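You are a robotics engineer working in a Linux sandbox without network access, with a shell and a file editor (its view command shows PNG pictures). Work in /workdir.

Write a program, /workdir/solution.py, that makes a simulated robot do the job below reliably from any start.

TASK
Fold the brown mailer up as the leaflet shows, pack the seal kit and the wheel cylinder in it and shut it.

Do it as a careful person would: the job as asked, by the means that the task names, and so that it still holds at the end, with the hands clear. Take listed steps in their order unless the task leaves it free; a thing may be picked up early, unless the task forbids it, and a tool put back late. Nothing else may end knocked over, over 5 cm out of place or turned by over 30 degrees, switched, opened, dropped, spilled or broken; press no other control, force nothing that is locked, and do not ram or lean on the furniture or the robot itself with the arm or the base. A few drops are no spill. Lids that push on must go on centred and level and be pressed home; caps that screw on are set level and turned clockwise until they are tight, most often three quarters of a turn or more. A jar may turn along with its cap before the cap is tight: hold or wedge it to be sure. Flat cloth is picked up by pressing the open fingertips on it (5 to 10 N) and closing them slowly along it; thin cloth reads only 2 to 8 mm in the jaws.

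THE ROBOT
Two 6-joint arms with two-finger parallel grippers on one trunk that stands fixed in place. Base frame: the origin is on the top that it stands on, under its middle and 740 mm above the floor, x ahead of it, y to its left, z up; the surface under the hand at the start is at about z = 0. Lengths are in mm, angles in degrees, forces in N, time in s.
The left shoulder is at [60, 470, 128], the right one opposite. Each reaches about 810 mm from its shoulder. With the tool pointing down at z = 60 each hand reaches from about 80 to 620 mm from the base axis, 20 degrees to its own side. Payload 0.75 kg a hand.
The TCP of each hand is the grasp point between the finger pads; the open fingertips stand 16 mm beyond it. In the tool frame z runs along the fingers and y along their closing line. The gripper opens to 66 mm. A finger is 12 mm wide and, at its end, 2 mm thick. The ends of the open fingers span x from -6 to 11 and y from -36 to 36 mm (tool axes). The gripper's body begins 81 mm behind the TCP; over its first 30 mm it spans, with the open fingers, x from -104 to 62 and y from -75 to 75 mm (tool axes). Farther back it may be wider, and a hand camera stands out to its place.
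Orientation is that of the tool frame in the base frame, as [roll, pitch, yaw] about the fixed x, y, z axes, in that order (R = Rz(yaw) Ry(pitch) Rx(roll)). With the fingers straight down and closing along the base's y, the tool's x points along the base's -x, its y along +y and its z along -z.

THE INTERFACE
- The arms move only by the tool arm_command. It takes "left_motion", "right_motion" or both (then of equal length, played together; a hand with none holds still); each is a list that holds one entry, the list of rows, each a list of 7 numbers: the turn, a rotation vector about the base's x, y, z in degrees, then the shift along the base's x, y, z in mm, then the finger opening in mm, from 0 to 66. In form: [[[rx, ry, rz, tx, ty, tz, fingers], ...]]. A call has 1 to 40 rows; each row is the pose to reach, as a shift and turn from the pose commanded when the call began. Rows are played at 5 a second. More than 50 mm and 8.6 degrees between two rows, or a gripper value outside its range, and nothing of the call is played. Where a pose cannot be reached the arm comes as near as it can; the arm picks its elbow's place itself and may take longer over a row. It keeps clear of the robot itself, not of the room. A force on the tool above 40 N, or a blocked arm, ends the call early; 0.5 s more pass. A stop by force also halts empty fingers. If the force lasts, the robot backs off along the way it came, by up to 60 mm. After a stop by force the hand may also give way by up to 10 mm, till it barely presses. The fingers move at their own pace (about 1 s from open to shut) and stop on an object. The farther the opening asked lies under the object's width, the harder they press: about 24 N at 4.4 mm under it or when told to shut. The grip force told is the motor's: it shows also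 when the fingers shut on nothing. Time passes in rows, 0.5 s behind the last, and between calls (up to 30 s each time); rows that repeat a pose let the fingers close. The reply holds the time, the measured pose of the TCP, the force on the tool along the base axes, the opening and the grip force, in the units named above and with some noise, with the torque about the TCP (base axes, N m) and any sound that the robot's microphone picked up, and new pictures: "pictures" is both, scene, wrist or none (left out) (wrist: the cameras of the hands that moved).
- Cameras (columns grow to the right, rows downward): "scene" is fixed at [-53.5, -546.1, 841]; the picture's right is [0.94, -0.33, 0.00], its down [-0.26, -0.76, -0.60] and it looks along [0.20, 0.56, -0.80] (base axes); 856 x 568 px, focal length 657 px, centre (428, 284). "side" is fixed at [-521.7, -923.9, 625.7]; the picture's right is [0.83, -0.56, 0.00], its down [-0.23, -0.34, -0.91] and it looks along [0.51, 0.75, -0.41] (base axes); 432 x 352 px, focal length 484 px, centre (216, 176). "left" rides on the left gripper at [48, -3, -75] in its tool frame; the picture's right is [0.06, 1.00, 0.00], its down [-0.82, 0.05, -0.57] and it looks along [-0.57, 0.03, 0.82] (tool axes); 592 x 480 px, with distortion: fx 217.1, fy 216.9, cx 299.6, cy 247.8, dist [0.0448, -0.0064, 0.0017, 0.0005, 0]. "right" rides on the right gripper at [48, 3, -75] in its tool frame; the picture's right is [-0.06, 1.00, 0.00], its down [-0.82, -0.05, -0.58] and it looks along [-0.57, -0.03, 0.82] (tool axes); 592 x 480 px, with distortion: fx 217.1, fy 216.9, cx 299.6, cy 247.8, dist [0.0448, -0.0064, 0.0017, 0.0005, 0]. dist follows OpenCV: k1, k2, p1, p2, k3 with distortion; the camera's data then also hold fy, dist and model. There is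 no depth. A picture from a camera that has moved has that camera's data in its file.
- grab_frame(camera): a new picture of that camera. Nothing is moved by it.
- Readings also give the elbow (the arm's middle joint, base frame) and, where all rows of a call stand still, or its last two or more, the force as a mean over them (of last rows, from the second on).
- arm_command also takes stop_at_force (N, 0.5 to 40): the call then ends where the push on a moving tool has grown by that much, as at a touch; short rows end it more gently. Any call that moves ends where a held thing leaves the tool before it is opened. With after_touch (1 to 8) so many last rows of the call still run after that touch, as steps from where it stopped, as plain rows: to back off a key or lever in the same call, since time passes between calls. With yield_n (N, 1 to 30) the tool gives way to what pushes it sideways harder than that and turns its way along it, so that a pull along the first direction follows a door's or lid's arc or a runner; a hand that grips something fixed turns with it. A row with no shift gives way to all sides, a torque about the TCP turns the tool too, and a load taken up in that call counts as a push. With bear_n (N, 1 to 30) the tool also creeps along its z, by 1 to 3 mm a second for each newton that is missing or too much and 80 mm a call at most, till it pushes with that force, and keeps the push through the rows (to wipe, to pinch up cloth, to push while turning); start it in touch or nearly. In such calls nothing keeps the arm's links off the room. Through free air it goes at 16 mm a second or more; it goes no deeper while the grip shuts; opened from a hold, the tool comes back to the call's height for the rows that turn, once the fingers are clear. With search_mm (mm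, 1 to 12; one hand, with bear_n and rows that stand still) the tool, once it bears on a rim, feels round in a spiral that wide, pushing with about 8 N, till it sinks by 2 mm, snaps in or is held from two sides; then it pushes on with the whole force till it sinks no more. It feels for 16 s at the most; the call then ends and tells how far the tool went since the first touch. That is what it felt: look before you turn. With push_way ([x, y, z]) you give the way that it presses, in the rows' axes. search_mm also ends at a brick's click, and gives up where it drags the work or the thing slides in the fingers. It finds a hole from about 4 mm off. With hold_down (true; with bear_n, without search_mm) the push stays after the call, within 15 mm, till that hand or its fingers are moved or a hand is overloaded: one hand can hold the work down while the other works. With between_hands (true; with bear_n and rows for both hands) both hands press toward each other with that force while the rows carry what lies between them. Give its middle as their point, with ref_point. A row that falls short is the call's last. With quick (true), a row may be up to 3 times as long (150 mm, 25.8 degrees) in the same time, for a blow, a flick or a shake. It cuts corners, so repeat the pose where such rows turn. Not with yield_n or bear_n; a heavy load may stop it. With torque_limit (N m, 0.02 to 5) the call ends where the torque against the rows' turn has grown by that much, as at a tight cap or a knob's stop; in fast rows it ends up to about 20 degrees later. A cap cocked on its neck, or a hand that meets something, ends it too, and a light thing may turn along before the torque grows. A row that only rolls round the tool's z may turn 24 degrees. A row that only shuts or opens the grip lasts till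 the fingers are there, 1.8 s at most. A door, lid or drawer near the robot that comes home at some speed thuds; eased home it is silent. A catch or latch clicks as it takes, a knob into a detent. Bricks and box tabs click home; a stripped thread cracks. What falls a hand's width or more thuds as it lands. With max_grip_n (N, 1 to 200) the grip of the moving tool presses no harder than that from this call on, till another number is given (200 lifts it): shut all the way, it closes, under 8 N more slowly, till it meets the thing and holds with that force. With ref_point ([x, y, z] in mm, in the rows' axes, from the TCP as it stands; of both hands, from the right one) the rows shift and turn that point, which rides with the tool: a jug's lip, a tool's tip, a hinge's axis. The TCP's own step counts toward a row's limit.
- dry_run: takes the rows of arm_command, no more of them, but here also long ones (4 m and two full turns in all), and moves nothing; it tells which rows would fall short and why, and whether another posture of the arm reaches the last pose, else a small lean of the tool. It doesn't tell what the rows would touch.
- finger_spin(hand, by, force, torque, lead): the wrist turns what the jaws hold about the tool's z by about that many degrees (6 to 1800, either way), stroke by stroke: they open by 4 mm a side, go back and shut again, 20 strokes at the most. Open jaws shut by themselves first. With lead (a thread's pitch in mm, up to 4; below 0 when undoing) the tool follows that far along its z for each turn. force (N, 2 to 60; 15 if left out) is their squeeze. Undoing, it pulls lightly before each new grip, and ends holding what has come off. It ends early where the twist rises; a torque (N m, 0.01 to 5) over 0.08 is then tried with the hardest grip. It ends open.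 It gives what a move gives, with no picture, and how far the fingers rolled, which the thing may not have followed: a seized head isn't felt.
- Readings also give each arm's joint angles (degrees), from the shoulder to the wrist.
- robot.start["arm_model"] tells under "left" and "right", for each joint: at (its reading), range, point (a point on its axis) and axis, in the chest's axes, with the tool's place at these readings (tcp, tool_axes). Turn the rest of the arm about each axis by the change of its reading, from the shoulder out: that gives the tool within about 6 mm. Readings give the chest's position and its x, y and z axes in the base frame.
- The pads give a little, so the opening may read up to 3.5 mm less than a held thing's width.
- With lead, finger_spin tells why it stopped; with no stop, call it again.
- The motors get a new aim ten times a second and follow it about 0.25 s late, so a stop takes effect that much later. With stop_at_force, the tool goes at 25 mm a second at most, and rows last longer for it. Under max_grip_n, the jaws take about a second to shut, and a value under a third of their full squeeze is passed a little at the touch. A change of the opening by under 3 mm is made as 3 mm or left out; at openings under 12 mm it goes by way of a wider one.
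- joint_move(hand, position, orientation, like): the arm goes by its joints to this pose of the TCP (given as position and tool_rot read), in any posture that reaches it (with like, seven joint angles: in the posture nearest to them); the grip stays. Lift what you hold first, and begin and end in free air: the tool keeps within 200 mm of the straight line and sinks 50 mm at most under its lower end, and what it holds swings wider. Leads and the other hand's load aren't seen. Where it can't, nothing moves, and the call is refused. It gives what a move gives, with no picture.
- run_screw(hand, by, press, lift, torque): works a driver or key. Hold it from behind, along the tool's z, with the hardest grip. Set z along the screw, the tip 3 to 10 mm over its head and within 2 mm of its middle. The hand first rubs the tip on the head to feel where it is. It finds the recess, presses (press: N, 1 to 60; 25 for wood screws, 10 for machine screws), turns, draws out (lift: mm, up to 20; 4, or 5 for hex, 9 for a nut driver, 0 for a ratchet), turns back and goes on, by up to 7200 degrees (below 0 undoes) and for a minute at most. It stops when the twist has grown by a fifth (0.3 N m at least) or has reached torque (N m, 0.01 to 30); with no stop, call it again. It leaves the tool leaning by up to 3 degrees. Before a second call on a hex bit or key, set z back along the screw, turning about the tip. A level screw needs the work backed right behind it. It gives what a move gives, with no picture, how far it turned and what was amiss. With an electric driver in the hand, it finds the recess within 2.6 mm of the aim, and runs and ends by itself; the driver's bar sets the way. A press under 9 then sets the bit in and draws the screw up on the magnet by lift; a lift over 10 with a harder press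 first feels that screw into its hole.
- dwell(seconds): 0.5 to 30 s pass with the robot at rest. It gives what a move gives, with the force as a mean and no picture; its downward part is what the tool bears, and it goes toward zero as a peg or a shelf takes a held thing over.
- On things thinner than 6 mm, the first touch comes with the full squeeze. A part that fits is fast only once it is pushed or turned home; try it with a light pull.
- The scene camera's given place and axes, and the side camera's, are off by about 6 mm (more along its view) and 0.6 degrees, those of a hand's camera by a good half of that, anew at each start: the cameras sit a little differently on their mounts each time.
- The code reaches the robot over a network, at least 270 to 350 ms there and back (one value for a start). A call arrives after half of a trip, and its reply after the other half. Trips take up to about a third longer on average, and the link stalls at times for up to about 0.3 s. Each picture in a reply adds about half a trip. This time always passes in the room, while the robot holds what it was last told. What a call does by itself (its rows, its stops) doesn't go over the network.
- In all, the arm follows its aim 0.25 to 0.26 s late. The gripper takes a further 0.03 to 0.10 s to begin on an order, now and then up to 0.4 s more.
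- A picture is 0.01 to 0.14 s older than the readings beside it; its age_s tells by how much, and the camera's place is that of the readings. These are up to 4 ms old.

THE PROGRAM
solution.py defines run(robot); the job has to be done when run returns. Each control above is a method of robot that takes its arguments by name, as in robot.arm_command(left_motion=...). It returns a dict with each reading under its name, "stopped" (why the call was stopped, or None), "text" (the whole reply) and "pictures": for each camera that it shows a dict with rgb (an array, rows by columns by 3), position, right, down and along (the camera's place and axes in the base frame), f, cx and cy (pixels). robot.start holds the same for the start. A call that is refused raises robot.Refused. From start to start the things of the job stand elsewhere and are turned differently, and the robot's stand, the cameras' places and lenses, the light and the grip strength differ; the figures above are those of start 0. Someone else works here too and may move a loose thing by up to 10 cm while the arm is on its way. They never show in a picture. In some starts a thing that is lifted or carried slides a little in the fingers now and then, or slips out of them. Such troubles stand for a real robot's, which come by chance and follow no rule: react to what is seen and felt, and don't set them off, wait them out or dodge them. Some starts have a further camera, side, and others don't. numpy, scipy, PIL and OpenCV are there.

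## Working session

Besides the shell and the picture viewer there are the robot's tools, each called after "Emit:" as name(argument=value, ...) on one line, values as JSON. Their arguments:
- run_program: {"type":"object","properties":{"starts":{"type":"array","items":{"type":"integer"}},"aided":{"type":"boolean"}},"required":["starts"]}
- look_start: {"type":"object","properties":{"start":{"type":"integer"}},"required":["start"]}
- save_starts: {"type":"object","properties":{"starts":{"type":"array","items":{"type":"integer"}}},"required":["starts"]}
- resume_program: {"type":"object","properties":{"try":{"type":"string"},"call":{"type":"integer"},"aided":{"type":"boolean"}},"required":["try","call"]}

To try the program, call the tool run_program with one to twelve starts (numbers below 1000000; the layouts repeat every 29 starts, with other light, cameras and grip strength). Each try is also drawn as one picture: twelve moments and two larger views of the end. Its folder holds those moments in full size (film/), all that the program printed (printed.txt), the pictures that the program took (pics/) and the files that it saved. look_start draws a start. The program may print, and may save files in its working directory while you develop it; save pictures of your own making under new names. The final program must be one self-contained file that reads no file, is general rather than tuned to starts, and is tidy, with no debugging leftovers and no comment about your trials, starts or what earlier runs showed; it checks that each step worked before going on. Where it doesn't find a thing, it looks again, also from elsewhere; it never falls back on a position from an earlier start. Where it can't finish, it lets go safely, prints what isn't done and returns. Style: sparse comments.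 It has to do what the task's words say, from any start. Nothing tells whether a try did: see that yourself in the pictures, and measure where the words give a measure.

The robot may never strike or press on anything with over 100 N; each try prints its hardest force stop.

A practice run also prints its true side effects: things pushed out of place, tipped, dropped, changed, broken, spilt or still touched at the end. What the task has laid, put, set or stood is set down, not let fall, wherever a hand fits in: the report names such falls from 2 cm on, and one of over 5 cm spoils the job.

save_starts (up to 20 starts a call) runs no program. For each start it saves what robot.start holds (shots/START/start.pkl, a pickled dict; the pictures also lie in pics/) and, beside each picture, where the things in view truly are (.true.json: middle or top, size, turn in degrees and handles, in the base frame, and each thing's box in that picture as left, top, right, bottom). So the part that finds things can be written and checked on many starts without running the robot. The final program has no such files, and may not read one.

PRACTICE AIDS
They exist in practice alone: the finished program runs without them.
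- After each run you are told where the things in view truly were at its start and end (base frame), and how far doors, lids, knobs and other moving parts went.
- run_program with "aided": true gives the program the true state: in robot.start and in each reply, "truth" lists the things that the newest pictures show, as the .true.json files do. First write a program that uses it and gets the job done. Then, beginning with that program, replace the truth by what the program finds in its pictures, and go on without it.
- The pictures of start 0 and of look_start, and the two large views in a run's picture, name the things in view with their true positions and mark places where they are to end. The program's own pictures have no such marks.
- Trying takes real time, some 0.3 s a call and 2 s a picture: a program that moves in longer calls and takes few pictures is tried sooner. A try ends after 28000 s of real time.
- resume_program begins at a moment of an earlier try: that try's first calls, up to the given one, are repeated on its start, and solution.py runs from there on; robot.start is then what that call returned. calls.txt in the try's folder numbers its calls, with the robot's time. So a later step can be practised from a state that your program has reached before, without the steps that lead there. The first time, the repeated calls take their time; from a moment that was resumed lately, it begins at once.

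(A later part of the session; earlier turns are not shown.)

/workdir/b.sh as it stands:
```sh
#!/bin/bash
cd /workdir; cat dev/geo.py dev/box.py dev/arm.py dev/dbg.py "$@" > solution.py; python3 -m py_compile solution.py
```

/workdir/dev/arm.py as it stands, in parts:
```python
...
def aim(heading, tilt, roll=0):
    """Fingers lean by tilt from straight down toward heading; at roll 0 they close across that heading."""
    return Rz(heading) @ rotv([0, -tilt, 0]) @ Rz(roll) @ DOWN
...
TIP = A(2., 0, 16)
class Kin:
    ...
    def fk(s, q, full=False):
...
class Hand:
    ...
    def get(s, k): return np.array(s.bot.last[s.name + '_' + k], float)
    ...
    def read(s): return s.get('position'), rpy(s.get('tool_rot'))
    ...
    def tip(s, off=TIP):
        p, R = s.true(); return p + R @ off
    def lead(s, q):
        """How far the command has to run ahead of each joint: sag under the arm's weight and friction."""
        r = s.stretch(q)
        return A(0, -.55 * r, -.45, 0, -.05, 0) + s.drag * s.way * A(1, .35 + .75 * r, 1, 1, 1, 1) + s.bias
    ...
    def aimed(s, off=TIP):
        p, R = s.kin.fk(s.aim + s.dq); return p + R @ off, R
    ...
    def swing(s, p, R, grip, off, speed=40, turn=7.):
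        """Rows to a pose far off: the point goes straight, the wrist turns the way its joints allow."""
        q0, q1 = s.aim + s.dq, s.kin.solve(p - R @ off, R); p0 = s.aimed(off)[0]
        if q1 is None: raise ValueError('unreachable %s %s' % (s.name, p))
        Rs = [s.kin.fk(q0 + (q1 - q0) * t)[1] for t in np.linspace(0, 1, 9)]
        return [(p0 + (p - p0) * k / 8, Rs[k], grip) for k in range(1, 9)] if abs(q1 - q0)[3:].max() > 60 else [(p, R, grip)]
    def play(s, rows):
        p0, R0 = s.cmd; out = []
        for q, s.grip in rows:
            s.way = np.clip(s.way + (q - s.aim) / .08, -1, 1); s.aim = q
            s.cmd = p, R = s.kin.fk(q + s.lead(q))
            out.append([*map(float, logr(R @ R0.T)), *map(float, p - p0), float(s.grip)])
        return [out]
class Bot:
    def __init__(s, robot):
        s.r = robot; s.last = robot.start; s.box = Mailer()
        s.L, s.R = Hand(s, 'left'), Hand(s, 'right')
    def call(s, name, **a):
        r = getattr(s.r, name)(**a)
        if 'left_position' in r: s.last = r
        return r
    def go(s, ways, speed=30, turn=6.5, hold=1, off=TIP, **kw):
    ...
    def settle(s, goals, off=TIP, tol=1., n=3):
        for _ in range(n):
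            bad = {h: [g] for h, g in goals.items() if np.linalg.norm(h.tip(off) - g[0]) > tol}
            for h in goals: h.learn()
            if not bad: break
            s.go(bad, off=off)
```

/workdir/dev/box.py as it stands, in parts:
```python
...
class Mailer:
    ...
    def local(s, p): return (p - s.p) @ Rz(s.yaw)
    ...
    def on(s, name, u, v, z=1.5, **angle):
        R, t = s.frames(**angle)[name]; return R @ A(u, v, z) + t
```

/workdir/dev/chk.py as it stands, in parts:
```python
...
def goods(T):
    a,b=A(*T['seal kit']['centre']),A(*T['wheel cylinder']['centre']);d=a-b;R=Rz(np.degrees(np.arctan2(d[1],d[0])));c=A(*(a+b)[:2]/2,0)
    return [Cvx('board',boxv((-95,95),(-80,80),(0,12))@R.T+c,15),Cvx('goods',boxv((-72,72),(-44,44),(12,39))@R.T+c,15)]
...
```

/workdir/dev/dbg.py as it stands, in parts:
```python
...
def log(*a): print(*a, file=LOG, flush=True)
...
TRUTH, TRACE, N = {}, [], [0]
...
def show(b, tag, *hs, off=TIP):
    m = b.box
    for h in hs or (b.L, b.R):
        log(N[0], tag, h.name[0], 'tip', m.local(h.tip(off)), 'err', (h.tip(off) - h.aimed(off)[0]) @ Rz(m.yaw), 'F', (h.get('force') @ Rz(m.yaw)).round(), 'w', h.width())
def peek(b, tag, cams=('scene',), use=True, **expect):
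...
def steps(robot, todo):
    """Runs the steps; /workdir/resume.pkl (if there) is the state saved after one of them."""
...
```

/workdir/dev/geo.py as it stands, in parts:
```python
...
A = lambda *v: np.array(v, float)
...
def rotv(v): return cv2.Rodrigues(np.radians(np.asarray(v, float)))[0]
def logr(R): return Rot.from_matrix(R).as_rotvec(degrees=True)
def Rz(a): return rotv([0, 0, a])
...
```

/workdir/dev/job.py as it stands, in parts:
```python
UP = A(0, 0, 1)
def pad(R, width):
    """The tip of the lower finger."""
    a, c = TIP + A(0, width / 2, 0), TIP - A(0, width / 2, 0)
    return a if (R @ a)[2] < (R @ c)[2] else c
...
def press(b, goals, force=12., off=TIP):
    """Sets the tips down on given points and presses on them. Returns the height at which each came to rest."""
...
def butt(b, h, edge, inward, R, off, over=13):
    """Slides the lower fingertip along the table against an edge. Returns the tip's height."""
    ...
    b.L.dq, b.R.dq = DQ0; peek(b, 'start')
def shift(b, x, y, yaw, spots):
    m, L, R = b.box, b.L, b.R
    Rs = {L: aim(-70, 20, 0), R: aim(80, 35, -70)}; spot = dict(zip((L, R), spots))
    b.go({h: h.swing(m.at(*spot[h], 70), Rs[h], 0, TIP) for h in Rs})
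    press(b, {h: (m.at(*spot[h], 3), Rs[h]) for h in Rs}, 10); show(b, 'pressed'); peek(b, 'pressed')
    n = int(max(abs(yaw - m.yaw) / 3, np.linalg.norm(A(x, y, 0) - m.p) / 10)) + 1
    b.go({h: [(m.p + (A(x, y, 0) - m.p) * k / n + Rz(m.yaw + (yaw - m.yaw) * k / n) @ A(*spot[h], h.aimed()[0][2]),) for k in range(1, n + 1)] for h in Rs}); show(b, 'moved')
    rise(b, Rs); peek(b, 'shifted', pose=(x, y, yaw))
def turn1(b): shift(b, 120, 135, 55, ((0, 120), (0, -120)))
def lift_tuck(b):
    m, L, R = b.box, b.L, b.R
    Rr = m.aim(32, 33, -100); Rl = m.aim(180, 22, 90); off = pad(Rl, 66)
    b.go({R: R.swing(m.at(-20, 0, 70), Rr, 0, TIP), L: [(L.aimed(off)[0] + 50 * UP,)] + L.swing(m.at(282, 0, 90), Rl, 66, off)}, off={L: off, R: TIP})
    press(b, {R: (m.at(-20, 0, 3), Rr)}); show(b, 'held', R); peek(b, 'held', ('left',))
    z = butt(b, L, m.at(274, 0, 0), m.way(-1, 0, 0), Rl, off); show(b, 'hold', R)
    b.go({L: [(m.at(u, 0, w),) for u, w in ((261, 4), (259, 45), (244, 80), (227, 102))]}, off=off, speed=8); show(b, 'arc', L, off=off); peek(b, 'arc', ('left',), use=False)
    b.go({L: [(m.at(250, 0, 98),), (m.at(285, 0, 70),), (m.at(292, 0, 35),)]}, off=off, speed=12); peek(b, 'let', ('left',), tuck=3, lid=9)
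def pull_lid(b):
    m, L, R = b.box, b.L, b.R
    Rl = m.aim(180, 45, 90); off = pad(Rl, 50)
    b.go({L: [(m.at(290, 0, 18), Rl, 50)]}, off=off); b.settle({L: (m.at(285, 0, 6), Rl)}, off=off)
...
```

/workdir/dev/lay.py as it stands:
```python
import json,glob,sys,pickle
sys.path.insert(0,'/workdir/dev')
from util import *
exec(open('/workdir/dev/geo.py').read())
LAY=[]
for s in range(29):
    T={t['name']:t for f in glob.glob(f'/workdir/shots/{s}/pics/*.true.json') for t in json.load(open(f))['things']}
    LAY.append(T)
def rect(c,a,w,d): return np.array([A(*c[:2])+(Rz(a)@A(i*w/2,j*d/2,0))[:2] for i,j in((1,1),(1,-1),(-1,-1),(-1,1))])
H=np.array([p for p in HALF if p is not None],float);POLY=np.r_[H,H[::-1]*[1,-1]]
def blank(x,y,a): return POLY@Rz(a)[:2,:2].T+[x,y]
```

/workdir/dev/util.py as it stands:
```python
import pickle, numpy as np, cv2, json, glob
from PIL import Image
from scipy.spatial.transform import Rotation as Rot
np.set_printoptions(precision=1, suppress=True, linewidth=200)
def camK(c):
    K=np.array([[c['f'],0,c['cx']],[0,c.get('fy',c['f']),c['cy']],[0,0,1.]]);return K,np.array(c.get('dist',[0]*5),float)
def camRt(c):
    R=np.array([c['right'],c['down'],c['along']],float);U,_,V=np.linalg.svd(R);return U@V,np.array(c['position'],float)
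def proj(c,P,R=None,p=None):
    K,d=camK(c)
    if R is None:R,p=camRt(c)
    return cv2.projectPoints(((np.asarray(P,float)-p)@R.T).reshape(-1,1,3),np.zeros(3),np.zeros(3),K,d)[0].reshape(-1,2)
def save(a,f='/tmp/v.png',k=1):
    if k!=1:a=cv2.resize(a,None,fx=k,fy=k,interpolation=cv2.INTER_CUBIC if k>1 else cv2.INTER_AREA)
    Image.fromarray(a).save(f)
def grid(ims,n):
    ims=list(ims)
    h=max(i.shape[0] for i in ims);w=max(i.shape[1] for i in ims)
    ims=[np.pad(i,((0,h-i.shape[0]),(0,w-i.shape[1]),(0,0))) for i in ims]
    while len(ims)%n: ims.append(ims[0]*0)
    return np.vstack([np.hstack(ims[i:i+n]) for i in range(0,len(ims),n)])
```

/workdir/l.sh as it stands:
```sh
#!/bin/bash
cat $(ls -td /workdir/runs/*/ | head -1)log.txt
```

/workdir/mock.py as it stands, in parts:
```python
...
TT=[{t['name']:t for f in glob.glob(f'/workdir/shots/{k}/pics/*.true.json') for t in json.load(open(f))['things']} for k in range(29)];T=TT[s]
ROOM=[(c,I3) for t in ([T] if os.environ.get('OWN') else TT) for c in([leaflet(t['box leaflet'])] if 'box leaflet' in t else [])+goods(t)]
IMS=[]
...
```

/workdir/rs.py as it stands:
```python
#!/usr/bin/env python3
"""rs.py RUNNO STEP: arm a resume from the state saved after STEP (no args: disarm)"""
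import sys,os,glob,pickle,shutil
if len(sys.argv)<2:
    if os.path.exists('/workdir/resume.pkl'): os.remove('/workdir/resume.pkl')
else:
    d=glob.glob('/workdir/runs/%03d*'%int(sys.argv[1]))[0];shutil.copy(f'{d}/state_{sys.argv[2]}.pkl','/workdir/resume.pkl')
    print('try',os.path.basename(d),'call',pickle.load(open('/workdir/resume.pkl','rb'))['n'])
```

```bash
cd /workdir
cat > /tmp/pl.py <<'E'
exec(open('/workdir/dev/lay.py').read())
im=np.full((900,800,3),255,np.uint8)
def P(p): p=np.atleast_2d(p); return np.int32(np.c_[p[:,0]+130,500-p[:,1]])
for s,T in enumerate(LAY):
    if 'box leaflet' in T:
        t=T['box leaflet'];r=rect(t['centre'],t['yaw']+90,193,420);cv2.polylines(im,[P(r)],True,(200,0,0));k=r[:,0].argmin();cv2.putText(im,str(s),tuple(P(r[k])[0].tolist()),0,.4,(200,0,0))
    a,b=A(*T['seal kit']['centre']),A(*T['wheel cylinder']['centre']);d=a-b
    cv2.polylines(im,[P(rect((a+b)/2,np.degrees(np.arctan2(d[1],d[0])),190,160))],True,(0,150,0))
    for k in T:
        if not any(w in k for w in('mailer','leaflet','seal kit','cylinder')): cv2.circle(im,tuple(P(A(*T[k]['centre'][:2]))[0].tolist()),4,(200,0,200),-1);print(s,k,T[k]['centre'],T[k].get('size'))
for c,r in(((0,0),48),((60,470),75),((60,-470),75)): cv2.circle(im,tuple(P(A(*c))[0].tolist()),r,(0,0,0),2)
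cv2.line(im,(80,0),(80,900),(0,0,0))
for x in range(0,700,100): cv2.line(im,(x+130,0),(x+130,900),(220,220,220));cv2.putText(im,str(x),(x+130,890),0,.4,(0,0,0))
for y in range(-300,500,100): cv2.line(im,(0,500-y),(800,500-y),(220,220,220));cv2.putText(im,str(y),(0,500-y),0,.4,(0,0,0))
cv2.polylines(im,[P(blank(100,190,-42))],True,(0,0,255),2)
save(im)
E
python3 /tmp/pl.py | head -40
```

```text
0 blue shorts [345.0, -374.0, 33.0] None
1 goods board [102.0, -209.0, 6.0] [160.0, 190.0, 12.0]
2 goods board [64.0, -222.0, 6.0] [160.0, 190.0, 12.0]
4 goods board [114.0, -233.0, 6.0] [160.0, 190.0, 12.0]
6 blue shorts [345.0, -374.0, 33.0] None
8 goods board [95.0, -192.0, 6.0] [160.0, 190.0, 12.0]
9 blue shorts [345.0, -374.0, 33.0] None
10 blue shorts [345.0, -374.0, 33.0] None
11 blue shorts [295.0, -374.0, 33.0] None
11 goods board [108.0, -187.0, 6.0] [160.0, 190.0, 12.0]
12 blue shorts [346.0, -374.0, 33.0] None
13 blue shorts [345.0, -374.0, 33.0] None
13 goods board [102.0, -232.0, 6.0] [160.0, 190.0, 12.0]
14 blue shorts [345.0, -374.0, 33.0] None
14 goods board [106.0, -264.0, 6.0] [160.0, 190.0, 12.0]
15 goods board [152.0, -208.0, 6.0] [160.0, 190.0, 12.0]
20 blue shorts [345.0, -424.0, 33.0] None
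21 goods board [141.0, -210.0, 6.0] [160.0, 190.0, 12.0]
22 goods board [218.0, -148.0, 6.0] [160.0, 190.0, 12.0]
23 blue shorts [346.0, -374.0, 33.0] None
24 goods board [97.0, -191.0, 6.0] [160.0, 190.0, 12.0]
25 blue shorts [346.0, -374.0, 33.0] None
25 goods board [86.0, -259.0, 6.0] [160.0, 190.0, 12.0]
26 blue shorts [345.0, -374.0, 33.0] None
27 goods board [101.0, -213.0, 6.0] [160.0, 190.0, 12.0]
28 blue shorts [346.0, -374.0, 33.0] None
28 goods board [113.0, -229.0, 6.0] [160.0, 190.0, 12.0]
```

View /tmp/v.png

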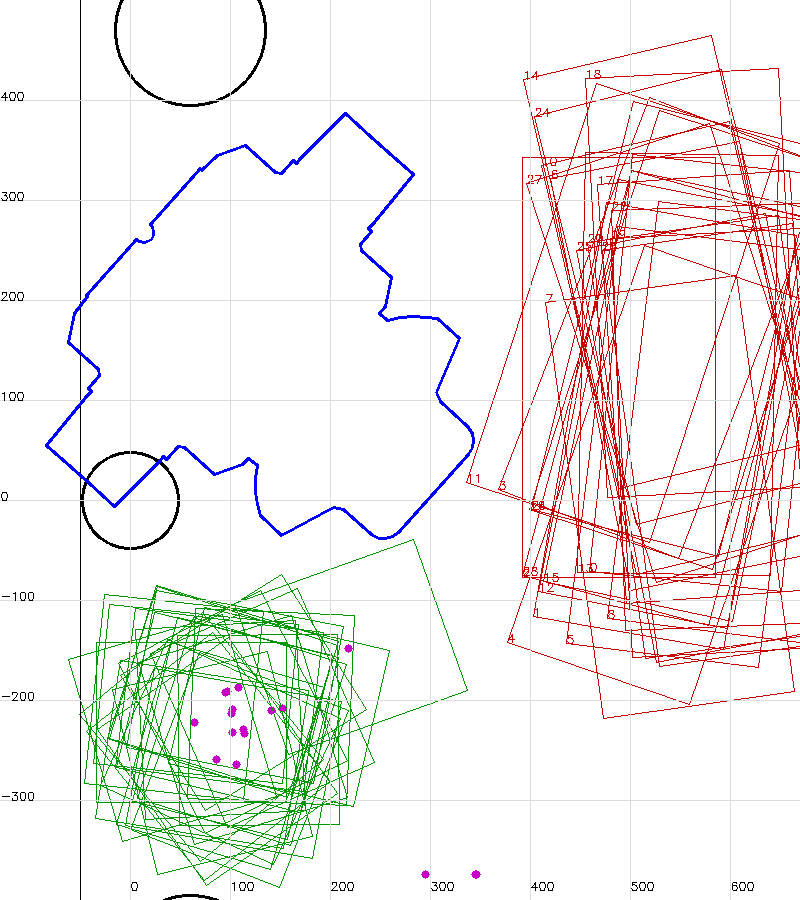

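```bash
cd /workdir && python3 - <<'E'
s=open('dev/job.py').read()
i=s.index('def shift(')
s=s[:i]+'''def shift(b, x, y, yaw, spots):
    m, L, R = b.box, b.L, b.R
    Rs = {L: aim(-70, 15, 0), R: aim(80, 30, -70)}; spot = dict(zip((L, R), spots))
    b.go({h: h.swing(m.at(*spot[h], 70), Rs[h], 0, TIP) for h in Rs})
    press(b, {h: (m.at(*spot[h], 3), Rs[h]) for h in Rs}, 7); show(b, 'pressed'); peek(b, 'pressed')
    spot = {h: m.local(h.tip())[:2] for h in Rs}; lead = {h: h.aimed()[0] - h.tip() for h in Rs}
    n = int(max(abs(yaw - m.yaw) / 4, np.linalg.norm(A(x, y, 0) - m.p) / 15)) + 1
    at = lambda h, t: m.p + (A(x, y, 0) - m.p) * t + Rz(m.yaw + (yaw - m.yaw) * t) @ A(*spot[h], h.tip()[2])
    b.go({h: [(at(h, k / n) + lead[h],) for k in range(1, n + 1)] for h in Rs}); show(b, 'moved'); peek(b, 'moved', use=False)
    b.go({h: [(h.aimed()[0] + (at(h, 1) - h.tip()) * A(1, 1, 0),)] for h in Rs}); show(b, 'moved')
    for h in Rs: log('  lacks', at(h, 1) - h.tip())
    b.go({h: [(h.tip() + 4 * UP,), (h.tip() + 70 * UP,)] for h in Rs}, hold=0); peek(b, 'shifted', pose=(x, y, yaw))
def turn1(b): shift(b, 85, 185, -42, ((-30, 60), (160, -105)))
def flip(b, h, hinge, out, length, R, to=35, over=9):
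    """Raises a flat flap by the friction of a fingertip on its edge, far enough for the crease to keep some of it."""
    off = pad(R, 66); butt(b, h, hinge + out * length, -out, R, off, over)
    b.go({h: [(hinge + out * (length * np.cos(a) - over) + UP * (1 + length * np.sin(a)),) for a in np.radians(np.linspace(4, to, 7))]}, off=off)
    show(b, 'flip', h, off=off); peek(b, 'flip', (h.name,), use=False)
    b.go({h: [(hinge + out * (length + 14) + UP * length * np.sin(np.radians(to)) * .7,)]}, off=off, speed=10, hold=0)
'''
open('dev/job.py','w').write(s)
E
cat > dev/x1.py <<'E'
def lift_tuck(b):
    m, L, R = b.box, b.L, b.R
    Rl = m.aim(-20, 38, 20); Rr = m.aim(180, 8, -90); off = pad(Rr, 66)
    b.go({L: L.swing(m.at(160, 0, 70), Rl, 0, TIP), R: R.swing(m.at(282, 0, 80), Rr, 66, off)}, off={R: off, L: TIP})
    press(b, {L: (m.at(160, 0, 3), Rl)}, 16); show(b, 'held', L); peek(b, 'held', ('right',))
    flip(b, R, m.at(216, 0, 0), m.way(1, 0, 0), 58, Rr, 40); peek(b, 'let', ('right', 'scene'), tuck=17)
def pull_lid(b):
    m, L, R = b.box, b.L, b.R
    Rr = m.aim(180, 42, -90); off = pad(Rr, 40); Rl = m.aim(-20, 30, 20)
    b.go({R: [(m.at(288, 0, 22), Rr, 40)], L: [(L.aimed()[0] + 15 * UP,), (m.at(130, 0, 40),), (m.at(-30, 0, 40), Rl)]}, off={R: off, L: TIP})
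    press(b, {L: (m.at(-30, 0, 3), Rl)}, 12); peek(b, 'held', ('right',))
    b.settle({R: (m.at(285, 0, 5), Rr)}, off=off)
    b.go({R: [(m.at(252, 0, 5),)]}, off=off, speed=8); show(b, 'under', R, off=off); peek(b, 'under', ('right',), use=False)
    def grip(back, lid, tuck):
        return m.on('tuck', 258, 0, back=back, lid=lid, tuck=tuck), m.aim(180, 90 - back - lid - tuck, -90)
    O = A(2, 0, 0)
    b.go({R: [(*grip(3, 8, 37), 8)]}, off=O, speed=4); b.go({R: [(None, None, 0)]}, hold=5); show(b, 'gripped', R, off=O); peek(b, 'gripped', ('right', 'scene'), use=False, back=3, lid=8, tuck=37)
    for way in (((20, 18, 18), (40, 18, 0)), ((60, 15, -10), (80, 10, -20)), ((80, 5, -35),), ((85, -20, -15),), ((100, -45, -5),)):
        pts = [A(3, 8, 37)] if not hasattr(b, 'pts') else [b.pts]
        pts += [A(*w) for w in way]; b.pts = pts[-1]
        b.go({R: [grip(*(p + (q - p) * k / 5)) for p, q in zip(pts, pts[1:]) for k in range(1, 6)]}, off=O); show(b, 'pull', off=O)
        peek(b, 'pull%d_%d_%d' % way[-1], ('scene',), use=False, **dict(zip(('back', 'lid', 'tuck'), way[-1])))
    b.go({R: [(None, None, 40)]}, hold=4); p, Rr = R.aimed()
    b.go({R: [(p - Rr[:, 2] * 50,)]}); peek(b, 'free')
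def run(robot): steps(robot, [(f.__name__, f) for f in (start, turn1, lift_tuck, pull_lid)])
E
./b.sh dev/job.py dev/x1.py; ./rs.py; ./mock.py 0 | tail -22
```

```text
start 
pressed rroom:-41(block/leaflet) lbox:4(finger/front) rbox:-6(finger/wingR)
moved rfix:25(cam/polefoot) rroom:-32(block/leaflet) lbox:-1(finger/outerL) rbox:-5(finger/topR)
shifted rfix:24(cam/polefoot) rlow:8(rail/table) rroom:-7(rail/goods)
held hh:-5(block/rail) lbox:-1(finger/lid)
flip hh:-22(block/rail) lbox:-1(finger/lid)
let hh:-19(block/rail) lbox:-1(finger/lid)
held hh:6(block/rail) rroom:-34(block/leaflet) lbox:-4(finger/front)
under rroom:-38(block/leaflet) lbox:-4(finger/front) rbox:-1(finger/tuck)
gripped rroom:-15(block/leaflet) lbox:-4(finger/front) rbox:-4(finger/tuck)
pull40_18_0 lbox:-4(finger/front) rbox:-3(finger/tuck)
FAIL ValueError('unreachable right [165.1 112.9 198.7] [ 72.8  51.3  17.   21.  100.6  30.7]') [('pull_lid', 374, 'b.go({R: [grip(*(p + (q - p) * k / 5)) for p, q in zip(pts, pts[1:]) for k in range(1, 6)]'), ('_traced', 254, 'r = _go(s, ways, *a, **k)'), ('go', 218, 'rows = {h: h.rows(w, speed, turn, off[h] if isinstance(off, dict) else off) for h, w in wa')]
left [  56.  -30.   68. -109.    8.   11.] [102.  20. 156.   1.  91. 140.] maxstep [ 6.  7. 11. 23.  8. 22.]
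right [ 44.  11.  56.   0.  12. -15.] [ 82.  42. 116.  49.  86.  76.] maxstep [ 4.  5. 10.  7.  9. 14.]
```

```bash
cd /workdir && python3 - <<'E'
s=open('dev/job.py').read()
s=s.replace("def turn1(b): shift(b, 85, 185, -42, ((-30, 60), (160, -105)))","def turn1(b): shift(b, 95, 125, 45, ((30, 140), (20, -140)))")
open('dev/job.py','w').write(s)
E
cat > dev/x1.py <<'E'
def lift_tuck(b):
    m, L, R = b.box, b.L, b.R
    Rr = m.aim(33, 44, -85); Rl = m.aim(180, 8, 90); off = pad(Rl, 66)
    b.go({R: R.swing(m.at(150, 0, 60), Rr, 0, TIP), L: [(L.aimed(off)[0] + 30 * UP,)] + L.swing(m.at(282, 0, 80), Rl, 66, off)}, off={L: off, R: TIP})
    press(b, {R: (m.at(150, 0, 3), Rr)}, 14); show(b, 'held', R); peek(b, 'held', ('left',))
    flip(b, L, m.at(216, 0, 0), m.way(1, 0, 0), 58, Rl, 40); peek(b, 'let', ('left', 'scene'), tuck=17)
def pull_lid(b):
    m, L, R = b.box, b.L, b.R
    Rl = m.aim(180, 42, 90); off = pad(Rl, 40); Rr = m.aim(40, 40, -85)
    b.go({L: [(m.at(288, 0, 22), Rl, 40)], R: [(R.tip() + 10 * UP,), (m.at(130, 0, 40),), (m.at(-25, 0, 40), Rr)]}, off={L: off, R: TIP})
    press(b, {R: (m.at(-25, 0, 3), Rr)}, 12); peek(b, 'held', ('left',))
    b.settle({L: (m.at(285, 0, 5), Rl)}, off=off)
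    b.go({L: [(m.at(252, 0, 5),)]}, off=off, speed=8); show(b, 'under', L, off=off); peek(b, 'under', ('left',), use=False)
    def grip(back, lid, tuck):
        return m.on('tuck', 258, 0, back=back, lid=lid, tuck=tuck), m.aim(180, 90 - back - lid - tuck, 90)
    O = A(2, 0, 0)
    b.go({L: [(*grip(3, 8, 37), 8)]}, off=O, speed=4); b.go({L: [(None, None, 0)]}, hold=5); show(b, 'gripped', L, off=O); peek(b, 'gripped', ('left', 'scene'), use=False, back=3, lid=8, tuck=37)
    for way in (((20, 18, 18), (40, 18, 0)), ((60, 15, -10), (80, 10, -20)), ((80, 5, -35),), ((85, -20, -15),), ((100, -45, -5),)):
        pts = [A(3, 8, 37)] if not hasattr(b, 'pts') else [b.pts]
        pts += [A(*w) for w in way]; b.pts = pts[-1]
        b.go({L: [grip(*(p + (q - p) * k / 5)) for p, q in zip(pts, pts[1:]) for k in range(1, 6)]}, off=O); show(b, 'pull', off=O)
        peek(b, 'pull%d_%d_%d' % way[-1], ('scene',), use=False, **dict(zip(('back', 'lid', 'tuck'), way[-1])))
    b.go({L: [(None, None, 40)]}, hold=4); p, Rl = L.aimed()
    b.go({L: [(p - Rl[:, 2] * 50,)]}); peek(b, 'free')
def run(robot): steps(robot, [(f.__name__, f) for f in (start, turn1, lift_tuck, pull_lid)])
E
./b.sh dev/job.py dev/x1.py; ./rs.py; ./mock.py 0 | tail -22
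```

```text
start 
pressed rroom:-2(rail/goods) lbox:-3(finger/topL) rbox:-5(finger/innerR)
moved rroom:-4(rail/goods) lbox:4(finger/fearL) rbox:-6(finger/outerR)
shifted rlow:4(rail/table) rroom:-6(rail/board)
held hh:-18(block/rail) rlow:-4(rail/table) rbox:-15(rail/back)
flip hh:8(rail/rail) rbox:-15(rail/back)
let hh:15(finger/rail) rbox:-15(rail/back)
held lroom:9(block/leaflet) rfix:-6(cam/polefoot) rlow:-22(rail/table) rbox:-10(finger/front)
under lroom:2(block/leaflet) lbox:-1(finger/tuck) rbox:-10(finger/front)
gripped lbox:-4(finger/tuck) rbox:-10(finger/front)
pull40_18_0 lbox:-3(finger/tuck) rbox:-10(finger/front)
pull80_10_-20 lbox:-2(finger/tuck) rbox:-10(finger/front)
pull80_5_-35 lbox:-5(finger/tuck) rbox:-10(finger/front)
pull85_-20_-15 lbox:-5(finger/tuck) rbox:-10(finger/front)
pull100_-45_-5 lbox:-5(finger/tuck) rbox:-10(finger/front)
free rbox:-10(finger/front)
mock ok
left [  2. -33.  65. -15.  27. -63.] [106.  21. 160.  51.  99.  53.] maxstep [ 7.  7.  9.  6.  8. 10.]
right [ 44.   7.  49. -25.   7.  43.] [ 90.  58. 109.  14.  84. 117.] maxstep [ 3.  6. 10.  5.  6.  5.]
```

```bash
cd /workdir && python3 - <<'E'
s=open('dev/x1.py').read()
s=s.replace("""    b.go({R: R.swing(m.at(150, 0, 60), Rr, 0, TIP), L: [(L.aimed(off)[0] + 30 * UP,)] + L.swing(m.at(282, 0, 80), Rl, 66, off)}, off={L: off, R: TIP})
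""","""    b.go({L: [(L.aimed(off)[0] + 30 * UP,)] + L.swing(m.at(282, 0, 80), Rl, 66, off)}, off=off); b.go({R: R.swing(m.at(150, 0, 60), Rr, 0, TIP)})
""").replace("Rr = m.aim(40, 40, -85)","Rr = m.aim(55, 36, -95)").replace("m.at(-25, 0,","m.at(-10, 0,")
open('dev/x1.py','w').write(s)
E
./b.sh dev/job.py dev/x1.py; ./mock.py 0 | tail -22 | head -10
```

```text
start 
pressed rroom:-2(rail/goods) lbox:-3(finger/topL) rbox:-5(finger/innerR)
moved rroom:-4(rail/goods) lbox:4(finger/fearL) rbox:-6(finger/outerR)
shifted rlow:4(rail/table) rroom:-6(rail/board)
held hh:17(rail/rail) rlow:-4(rail/table) rbox:-15(rail/back)
flip hh:8(rail/rail) rbox:-15(rail/back)
let hh:15(finger/rail) rbox:-15(rail/back)
held lroom:9(block/leaflet) rfix:14(cam/polefoot) rlow:-22(rail/table) rbox:-4(finger/front)
under lroom:2(block/leaflet) lbox:-1(finger/tuck) rbox:-4(finger/front)
gripped lbox:-4(finger/tuck) rbox:-4(finger/front)
```

Emit:
run_program(starts=[0], aided=true)

```text
start 0: the program crashed; ended at 50 s after 33 calls; force stops 0; side effects: parcel lid is still touched; picture: runs/024_start0/film.png
truly, at the start (base frame, mm): brown mailer middle [159.0, 145.0, 2.0], turned -79.0 degrees; seal kit middle [77.0, -302.0, 20.0], turned 164.0 degrees; brown mailer inside top [163.0, 146.0, 3.0], turned -79.0 degrees; wheel cylinder middle [104.0, -210.0, 25.0], turned 164.0 degrees; brown mailer right lid wing middle [341.0, 77.0, 2.0], turned to 0.0 degrees (shut 90.0, open 0.0); brown mailer right back ear middle [260.0, 55.0, 2.0], turned to 0.0 degrees (shut 90.0, open 0.0); brown mailer lid middle [322.0, 176.0, 2.0], turned to -0.0 degrees (shut 90.0, open 0.0); brown mailer tuck flap middle [399.0, 191.0, 2.0], turned to -0.0 degrees (shut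 90.0, open 0.0); brown mailer back wall middle [241.0, 161.0, 2.0], turned to -0.0 degrees (shut 90.0, open 0.0); blue shorts middle [345.0, -374.0, 33.0], its own corners (two of the hem, then the upper outer ends) [[337.0, -426.0, 1.0], [454.0, -421.0, 1.0], [468.0, -313.0, 3.0], [319.0, -286.0, 3.0]], the middle of its top edge [424.0, -358.0, 1.0], 18% lying open; box leaflet middle [577.0, 127.0, 133.0], turned -96.0 degrees; brown mailer right outer wall middle [182.0, 26.0, 2.0], turned to -0.0 degrees (shut 90.0, open 0.0); brown mailer right wall top middle [188.0, -9.0, 2.0], turned to -0.0 degrees (shut 90.0, open 0.0); brown mailer right inner wall middle [195.0, -43.0, 2.0], turned to -0.0 degrees (shut 90.0, open 0.0); brown mailer left lid wing middle [303.0, 275.0, 2.0], turned to 0.0 degrees (shut 90.0, open 0.0); brown mailer left back ear middle [220.0, 266.0, 2.0], turned to 0.0 degrees (shut 90.0, open 0.0)
truly, at the end (base frame, mm): brown mailer middle [106.0, 139.0, 2.0], turned -54.0 degrees; seal kit middle [77.0, -302.0, 20.0], turned 164.0 degrees; brown mailer inside top [109.0, 141.0, 3.0], turned -54.0 degrees; wheel cylinder middle [104.0, -210.0, 25.0], turned 164.0 degrees; brown mailer lid middle [241.0, 236.0, 2.0], turned to 0.0 degrees (shut 90.0, open 0.0); brown mailer tuck flap middle [305.0, 282.0, 2.0], turned to 0.0 degrees (shut 90.0, open 0.0); brown mailer back wall middle [174.0, 188.0, 2.0], turned to -0.0 degrees (shut 90.0, open 0.0); brown mailer right lid wing middle [300.0, 154.0, 2.0], turned to 0.1 degrees (shut 90.0, open 0.0); brown mailer left lid wing middle [182.0, 318.0, 2.0], turned to 0.1 degrees (shut 90.0, open 0.0); brown mailer right back ear middle [236.0, 100.0, 2.0], turned to 0.1 degrees (shut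 90.0, open 0.0); brown mailer left back ear middle [110.0, 274.0, 2.0], turned to 0.1 degrees (shut 90.0, open 0.0); brown mailer right outer wall middle [177.0, 41.0, 2.0], turned to 0.0 degrees (shut 90.0, open 0.0); brown mailer left outer wall middle [35.0, 237.0, 2.0], turned to 0.0 degrees (shut 90.0, open 0.0); brown mailer right wall top middle [198.0, 12.0, 2.0], turned to 0.4 degrees (shut 90.0, open 0.0); brown mailer left wall top middle [14.0, 266.0, 2.0], turned to 0.6 degrees (shut 90.0, open 0.0); brown mailer front wall middle [38.0, 90.0, 2.0], turned to 0.1 degrees (shut 90.0, open 0.0)
truly, parts that move: brown mailer right lid wing turns from 90 (shut) to 0 (open) degrees: 0 at the start, 0 to 0.1 on the way, 0.1 at the end; brown mailer right back ear turns from 90 (shut) to 0 (open) degrees: 0 at the start, 0 to 0.1 on the way, 0.1 at the end; brown mailer lid turns from 90 (shut) to 0 (open) degrees: -0 at the start, -0 to -0 on the way, 0 at the end; brown mailer tuck flap turns from 90 (shut) to 0 (open) degrees: -0 at the start, -0 to -0 on the way, 0 at the end; brown mailer back wall turns from 90 (shut) to 0 (open) degrees: -0 at the start, -0 to -0 on the way, -0 at the end; brown mailer right outer wall turns from 90 (shut) to 0 (open) degrees: -0 at the start, -0 to -0 on the way, 0 at the end; brown mailer right wall top turns from 90 (shut) to 0 (open) degrees: -0 at the start, -0 to 0.4 on the way, 0.4 at the end; brown mailer right inner wall turns from 90 (shut) to 0 (open) degrees: -0 at the start, -0 to -0 on the way, -0 at the end
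Traceback (most recent call last):
  File "solution.py", line 378, in run
    def run(robot): steps(robot, [(f.__name__, f) for f in (start, turn1, lift_tuck, pull_lid)])
                    ~~~~~^^^^^^^^^^^^^^^^^^^^^^^^^^^^^^^^^^^^^^^^^^^^^^^^^^^^^^^^^^^^^^^^^^^^^^^
  File "solution.py", line 289, in steps
    log('==', name); f(b)
                     ~^^^
  File "solution.py", line 363, in pull_lid
    b.go({L: [(m.at(288, 0, 22), Rl, 40)], R: [(R.tip() + 10 * UP,), (m.at(130, 0, 40),), (m.at(-10, 0, 40), Rr)]}, off={L: off, R: TIP})
    ~~~~^^^^^^^^^^^^^^^^^^^^^^^^^^^^^^^^^^^^^^^^^^^^^^^^^^^^^^^^^^^^^^^^^^^^^^^^^^^^^^^^^^^^^^^^^^^^^^^^^^^^^^^^^^^^^^^^^^^^^^^^^^^^^^^^^
  File "solution.py", line 254, in _traced
    r = _go(s, ways, *a, **k)
  File "solution.py", line 222, in go
    r = s.call('arm_command', **{h.name + '_motion': h.play(v[i:i + 40]) for h, v in rows.items()}, **kw)
  File "solution.py", line 248, in _logged
    N[0] += 1; r = _call(s, name, **a); take(r)
                   ~~~~~^^^^^^^^^^^^^^
  File "solution.py", line 214, in call
    r = getattr(s.r, name)(**a)
Refused: row 1 steps farther than a row can; nothing moved
```

```bash
cd /workdir && ./l.sh
```

```text
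== start
1 start t 0.0 ([159.0, 145.0, 2.0], 11.0, 0) 
== turn1
  press l z 2.8 give 0.19 pen 2.3 F [ 1.2 11.6 30.9]
  press r z 2.9 give 0.63 pen 4.3 F [0.7 0.2 9.7]
7 pressed l tip [ 30.3 139.8   5.1] err [ 0.3 -0.2  2.3] F [ 3. 11. 31.] w 0.0
7 pressed r tip [  20.2 -138.8    5.4] err [0.2 1.3 4.3] F [ 1.  0. 10.] w 0.0
8 pressed t 12.0 ([159.0, 145.0, 2.0], 11.0, 0) topL=2
9 moved l tip [-121.1  121.3    6.8] err [-1.2 -4.3  4. ] F [12. 10. 14.] w 0.0
9 moved r tip [  29.8 -111.9    5.4] err [2.3 0.5 4.3] F [ -6. -15.   4.] w 0.0
10 moved t 15.4 ([109.0, 133.0, 2.0], 36.0, 0) 
11 moved l tip [-121.6  125.6    7.2] err [-3.  -4.1  4.3] F [ -7. -11.   4.] w 0.0
11 moved r tip [  28.2 -110.7    5.4] err [2.8 1.  4.3] F [ 1. -4.  2.] w 0.0
  lacks [1.9 0.2 0. ]
  lacks [-0.4 -0.6  0. ]
13 shifted t 19.0 ([108.0, 135.0, 2.0], 36.0, 0) 
== lift_tuck
  press r z 3.5 give 1.17 pen 16.7 F [ -3.4 -18.3  12. ]
20 held r tip [152.2   1.8   5.4] err [ 2.2  1.8 16.7] F [-14. -13.  12.] w 0.0
21 held t 34.2 ([108.0, 137.0, 2.0], 36.0, 0) 
  press l z 0.4 give 0.30 pen 2.9 F [-0.5  0.7  9.6]
27 butt l tip [274.4  -0.4   0.8] err [ 9.4 -0.4  4. ] F [ 16. -11.  -3.] w 65.9
28 flip l tip [252.1  -3.5  40.6] err [ 0.7 -3.5  2.3] F [ 1. -1. -9.] w 65.9
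29 flip t 46.6 ([106.0, 139.0, 2.0], 36.0, 0) 
32 let t 48.8 ([106.0, 139.0, 2.0], 36.0, 0) 
== pull_lid
```

```bash
cd /workdir
python3 - <<'E'
s=open('dev/arm.py').read()
s=s.replace('''    def play(s, rows):
        p0, R0 = s.cmd; out = []
        for q, s.grip in rows:
            s.way = np.clip(s.way + (q - s.aim) / .08, -1, 1); s.aim = q
            s.cmd = p, R = s.kin.fk(q + s.lead(q))
            out.append([*map(float, logr(R @ R0.T)), *map(float, p - p0), float(s.grip)])
        return [out]
''','''    def play(s, rows):
        p0, R0 = s.cmd; out = []
        for q, s.grip in rows:
            s.way = np.clip(s.way + (q - s.aim) / .08, -1, 1); s.aim = q
            p, R = s.kin.fk(q + s.lead(q)); step, turn = p - s.cmd[0], logr(R @ s.cmd[1].T)
            k = 1 / max(1, np.linalg.norm(step) / 49, np.linalg.norm(turn) / 8.5)
            s.cmd = p, R = s.cmd[0] + k * step, rotv(k * turn) @ s.cmd[1]
            out.append([*map(float, logr(R @ R0.T)), *map(float, p - p0), float(s.grip)])
        return [out]
''')
open('dev/arm.py','w').write(s)
E
cat > dev/x1.py <<'E'
def trials(b):
    m, L, R = b.box, b.L, b.R
    global log
    Rh = m.aim(-90, 15, 0); Rs = m.aim(90, 22, -90); off = pad(Rs, 66); home = m.p.copy()
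    b.go({L: L.swing(m.at(0, -60, 70), Rh, 0, TIP), R: R.swing(m.at(0, -240, 120), Rs, 66, off)}, off={R: off, L: TIP})
    b.go({L: [(m.at(0, -110, 50), m.aim(-90, 35, 0))]})
    press(b, {L: (m.at(0, -112, 3), m.aim(-90, 35, 0))}, 20); peek(b, 'held', ('scene',)); show(b, 'held', L)
    say, log = log, lambda *a: None
    for tilt in (25, 8, 36):
      for over in (4, 7, 10, 13):
        Rs = m.aim(90, tilt, -90); off = pad(Rs, 66); out = []
        b.go({R: R.swing(m.at(25, -241, 30), Rs, 66, off)}, off=off, hold=0)
        z = butt(b, R, m.at(25, -223, 0), m.way(0, 1, 0), Rs, off, over); p0 = m.p
        note = lambda: out.append('%.1f/%.1f/%.0f' % (m.local(R.tip(off))[1] + 223, R.tip(off)[2], R.get('force') @ m.way(0, -1, 0)))
        note(); b.go({R: [(m.at(25, -223 + over, z + 3),), (m.at(25, -223 + over, z + 9),)]}, off=off, speed=3); note()
        for k in range(3):
            peek(b, 'in', ('right',)); out.append([TRUTH.get(k, {}).get('now') for k in ('topR', 'innerR')]); b.call('dwell', seconds=3)
        say('tilt', tilt, 'over', over, '| z %.1f' % z, *out, 'moved', m.local(p0)[:2].round())
        b.go({R: [(m.at(25, -241, 12),), (m.at(25, -241, 24),), (m.at(25, -215, 24),), (m.at(25, -215, 8),), (m.at(25, -215, -2),), (m.at(25, -215, 24),)]}, off=off, speed=10, hold=0)
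        if np.linalg.norm(m.p - home) > 50: break
    log = say
    b.go({R: [(R.tip() + 80 * UP,)], L: [(L.tip() + 30 * UP,)]})
def negative(b):
    m, L, R = b.box, b.L, b.R
    peek(b, 'n0'); Rh = aim(-90, 15, 0)
    b.go({L: [(m.at(30, 0, 40), Rh)]}); press(b, {L: (m.at(30, 0, 3), Rh)}, 8)
    b.go({L: [(L.aimed()[0] + A(0, 170, 0) - m.p,)]}, speed=12); b.go({L: [(L.tip() + 50 * UP,)]}); peek(b, 'n1', pose=(0, 170, 11))
    b.go({L: [(m.at(-95, 35, 50), aim(-90, 5, 0))]}); Rr = aim(110, 40, -90)
    b.go({R: R.swing(m.at(80, 0, 100), Rr, 0, TIP)}); press(b, {R: (m.at(45, 0, 3), Rr)}, 14); peek(b, 'n2')
    for u, z in ((-100, -5), (-100, -20), (-92, -35), (-80, -45), (-92, 20)):
        b.go({L: [(m.at(u, 35, z),)]}, speed=5); show(b, 'neg', L); peek(b, 'neg', ('scene', 'side'), use=False)
def run(robot): steps(robot, [(f.__name__, f) for f in (start, trials, negative)])
E
./b.sh dev/job.py dev/x1.py; OWN=1 ./mock.py 0 | tail -14
```

```text
in hh:20(block/finger) lbox:-8(finger/outerR) rbox:-0(finger/innerR)
in lbox:-8(finger/outerR) rbox:-0(finger/innerR)
in lbox:-8(finger/outerR) rbox:-0(finger/innerR)
n0 hh:14(block/tip) lbox:2(finger/outerR)
n1 hh:22(block/tip)
n2 rlow:8(rail/table) rbox:-12(finger/back)
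neg lbox:-0(finger/front) rbox:-12(finger/back)
neg lbox:-4(finger/front) rbox:-12(finger/back)
neg lbox:-9(finger/front) rbox:-12(finger/back)
neg lbox:-12(finger/front) rbox:-12(finger/back)
neg rbox:-12(finger/back)
mock ok
left [ 55. -13.  61.   0.   5. -67.] [118.  24. 142.  65.  94.  50.] maxstep [ 6.  6.  5. 30.  8. 30.]
right [ 44. -10.  61.   1.  17.  10.] [ 89.  34. 121.  53.  86.  65.] maxstep [ 4.  5.  8. 13.  7. 14.]
```

Emit:
run_program(starts=[0], aided=true)

```text
start 0: the program ran to its end; ended at 395 s after 215 calls; force stops 4, the hardest at 58 N; side effects: none; picture: runs/025_start0/film.png
truly, at the start (base frame, mm): brown mailer middle [159.0, 145.0, 2.0], turned -79.0 degrees; seal kit middle [77.0, -302.0, 20.0], turned 164.0 degrees; brown mailer inside top [163.0, 146.0, 3.0], turned -79.0 degrees; wheel cylinder middle [104.0, -210.0, 25.0], turned 164.0 degrees; brown mailer right lid wing middle [341.0, 77.0, 2.0], turned to 0.0 degrees (shut 90.0, open 0.0); brown mailer right back ear middle [260.0, 55.0, 2.0], turned to 0.0 degrees (shut 90.0, open 0.0); brown mailer lid middle [322.0, 176.0, 2.0], turned to -0.0 degrees (shut 90.0, open 0.0); brown mailer tuck flap middle [399.0, 191.0, 2.0], turned to -0.0 degrees (shut 90.0, open 0.0); brown mailer back wall middle [241.0, 161.0, 2.0], turned to -0.0 degrees (shut 90.0, open 0.0); blue shorts middle [345.0, -374.0, 33.0], its own corners (two of the hem, then the upper outer ends) [[337.0, -426.0, 1.0], [454.0, -421.0, 1.0], [468.0, -313.0, 3.0], [319.0, -286.0, 3.0]], the middle of its top edge [424.0, -358.0, 1.0], 18% lying open; box leaflet middle [577.0, 127.0, 133.0], turned -96.0 degrees; brown mailer right outer wall middle [182.0, 26.0,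 2.0], turned to -0.0 degrees (shut 90.0, open 0.0); brown mailer right wall top middle [188.0, -9.0, 2.0], turned to -0.0 degrees (shut 90.0, open 0.0); brown mailer right inner wall middle [195.0, -43.0, 2.0], turned to -0.0 degrees (shut 90.0, open 0.0); brown mailer left lid wing middle [303.0, 275.0, 2.0], turned to 0.0 degrees (shut 90.0, open 0.0); brown mailer left back ear middle [220.0, 266.0, 2.0], turned to 0.0 degrees (shut 90.0, open 0.0)
truly, at the end (base frame, mm): brown mailer middle [53.0, 148.0, 2.0], turned -66.0 degrees; seal kit middle [77.0, -302.0, 20.0], turned 164.0 degrees; brown mailer inside top [57.0, 150.0, 3.0], turned -66.0 degrees; wheel cylinder middle [104.0, -210.0, 25.0], turned 164.0 degrees; brown mailer back wall middle [130.0, 183.0, 2.0], turned to -0.0 degrees (shut 90.0, open 0.0); brown mailer front wall middle [-23.0, 113.0, 2.0], turned to -0.0 degrees (shut 90.0, open 0.0); brown mailer left front ear middle [-66.0, 212.0, 2.0], turned to 0.2 degrees (shut 90.0, open 0.0); brown mailer right back ear middle [173.0, 84.0, 2.0], turned to 0.1 degrees (shut 90.0, open 0.0); brown mailer lid middle [205.0, 217.0, 2.0], turned to 0.0 degrees (shut 90.0, open 0.0); brown mailer left back ear middle [84.0, 280.0, 2.0], turned to 0.2 degrees (shut 90.0, open 0.0); brown mailer right outer wall middle [103.0, 38.0, 2.0], turned to -0.0 degrees (shut 90.0, open 0.0); brown mailer left outer wall middle [3.0, 258.0, 2.0], turned to 0.1 degrees (shut 90.0, open 0.0); brown mailer right lid wing middle [246.0, 125.0, 2.0], turned to 0.0 degrees (shut 90.0, open 0.0); brown mailer left wall top middle [-11.0, 291.0, 2.0], turned to 0.0 degrees (shut 90.0, open 0.0); brown mailer right wall top middle [118.0, 5.0, 2.0], turned to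 0.3 degrees (shut 90.0, open 0.0); brown mailer left lid wing middle [163.0, 308.0, 2.0], turned to 0.1 degrees (shut 90.0, open 0.0)
truly, parts that move: brown mailer right lid wing turns from 90 (shut) to 0 (open) degrees: 0 at the start, 0 to 0 on the way, 0 at the end; brown mailer right back ear turns from 90 (shut) to 0 (open) degrees: 0 at the start, 0 to 0.1 on the way, 0.1 at the end; brown mailer lid turns from 90 (shut) to 0 (open) degrees: -0 at the start, -0 to -0 on the way, 0 at the end; brown mailer tuck flap turns from 90 (shut) to 0 (open) degrees: -0 at the start, -0 to -0 on the way, -0 at the end; brown mailer back wall turns from 90 (shut) to 0 (open) degrees: -0 at the start, -0 to -0 on the way, -0 at the end; brown mailer right outer wall turns from 90 (shut) to 0 (open) degrees: -0 at the start, -0 to -0 on the way, -0 at the end; brown mailer right wall top turns from 90 (shut) to 0 (open) degrees: -0 at the start, -0 to 4 on the way, 0.3 at the end; brown mailer right inner wall turns from 90 (shut) to 0 (open) degrees: -0 at the start, -0.4 to 4.1 on the way, -0.3 at the end
```

```bash
cd /workdir && ./l.sh
```

```text
== start
1 start t 0.0 ([159.0, 145.0, 2.0], 11.0, 0) 
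== trials
  press l z 2.5 give 0.53 pen 10.0 F [-0.3  3.9 13.4]
9 held t 14.1 ([159.0, 142.0, 2.0], 11.0, 0) 
9 held l tip [   0.5 -113.     7.7] err [-0.1 -3.9 10. ] F [ 0.  4. 13.] w 0.0
tilt 25 over 4 | z 1.0 0.7/1.2/23 0.7/5.4/4 [2.0, 1.8] [2.5, 2.5] [2.8, 2.8] moved [0. 0.]
tilt 25 over 7 | z 1.1 1.0/1.0/25 0.8/4.9/9 [1.7, 1.6] [2.3, 2.3] [2.8, 2.9] moved [ 1. -0.]
tilt 25 over 10 | z 1.0 1.9/1.2/29 2.3/4.0/10 [1.4, 1.2] [1.9, 2.0] [2.4, 2.5] moved [ 3. -1.]
tilt 25 over 13 | z 1.0 4.4/1.1/23 4.4/4.4/7 [1.3, 1.1] [1.8, 1.8] [2.2, 2.4] moved [ 4. -2.]
tilt 8 over 4 | z 0.5 0.3/0.8/19 0.1/4.8/6 [1.9, 1.7] [2.7, 2.4] [3.1, 2.9] moved [0. 0.]
tilt 8 over 7 | z 0.5 0.6/0.6/23 0.2/4.5/5 [1.9, 1.6] [2.6, 2.4] [3.2, 3.1] moved [ 1. -0.]
tilt 8 over 10 | z 0.5 0.5/0.8/27 0.7/4.0/11 [1.8, 1.6] [2.6, 2.5] [3.1, 3.1] moved [2. 0.]
tilt 8 over 13 | z 0.6 1.2/0.7/28 1.1/4.8/14 [2.2, 2.0] [3.0, 3.0] [3.6, 3.6] moved [ 2. -1.]
tilt 36 over 4 | z 1.1 -0.1/1.4/15 2.8/6.0/1 [0.3, -0.1] [0.3, -0.1] [0.3, -0.1] moved [0. 1.]
tilt 36 over 7 | z 1.1 1.0/1.3/20 5.5/7.7/1 [0.8, 0.6] [0.8, 0.6] [0.8, 0.6] moved [ 1. -0.]
tilt 36 over 10 | z 1.2 2.4/1.2/21 2.1/3.0/7 [0.7, 0.3] [1.1, 1.0] [1.5, 1.6] moved [ 4. -1.]
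tilt 36 over 13 | z 1.1 2.6/1.5/17 2.7/4.5/7 [1.2, 1.0] [1.6, 1.6] [2.0, 2.2] moved [ 5. -1.]
== negative
183 n0 t 350.7 ([134.0, 140.0, 2.0], 25.0, 0) 
  press l z 3.1 give 0.33 pen 2.7 F [ 0.3  0.8 13.6]
192 n1 t 365.1 ([54.0, 148.0, 2.0], 24.0, 0) 
  press r z 3.7 give 0.96 pen 13.9 F [ 0.  -2.5 12.7]
200 n2 t 378.2 ([54.0, 151.0, 2.0], 24.0, 0) 
201 >> stopped in row 13 (left hand): the force on the tool passed its limit at 47 N (the readings are from after the stop); the commanded pose is now the measured one
201 neg l tip [-102.2   33.     6.1] err [0. 0. 0.] F [-1. -1. -0.] w 0.0
203 neg t 382.2 ([54.0, 151.0, 2.0], 24.0, 0) 
204 >> stopped in row 5 (left hand): the force on the tool passed its limit at 58 N (the readings are from after the stop); the commanded pose is now the measured one
204 neg l tip [-103.6   31.8    6. ] err [0. 0. 0.] F [ 3.  3. -0.] w 0.0
206 neg t 385.0 ([53.0, 150.0, 2.0], 24.0, 0) 
207 >> stopped in row 5 (left hand): the force on the tool passed its limit at 54 N (the readings are from after the stop); the commanded pose is now the measured one
207 neg l tip [-104.7   30.5    6. ] err [0. 0. 0.] F [ 3.  4. -1.] w 0.0
209 neg t 388.1 ([53.0, 148.0, 2.0], 24.0, 0) 
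210 >> stopped in row 6 (left hand): the force on the tool passed its limit at 54 N (the readings are from after the stop); the commanded pose is now the measured one
210 neg l tip [-105.    29.9    6.4] err [0. 0. 0.] F [2. 3. 1.] w 0.0
212 neg t 391.0 ([53.0, 147.0, 2.0], 24.0, 0) 
213 neg l tip [-93.6  32.8  20.5] err [-1.6 -2.2  0.5] F [-8. -7. -7.] w 0.0
215 neg t 393.9 ([53.0, 148.0, 2.0], 24.0, 0) 
```

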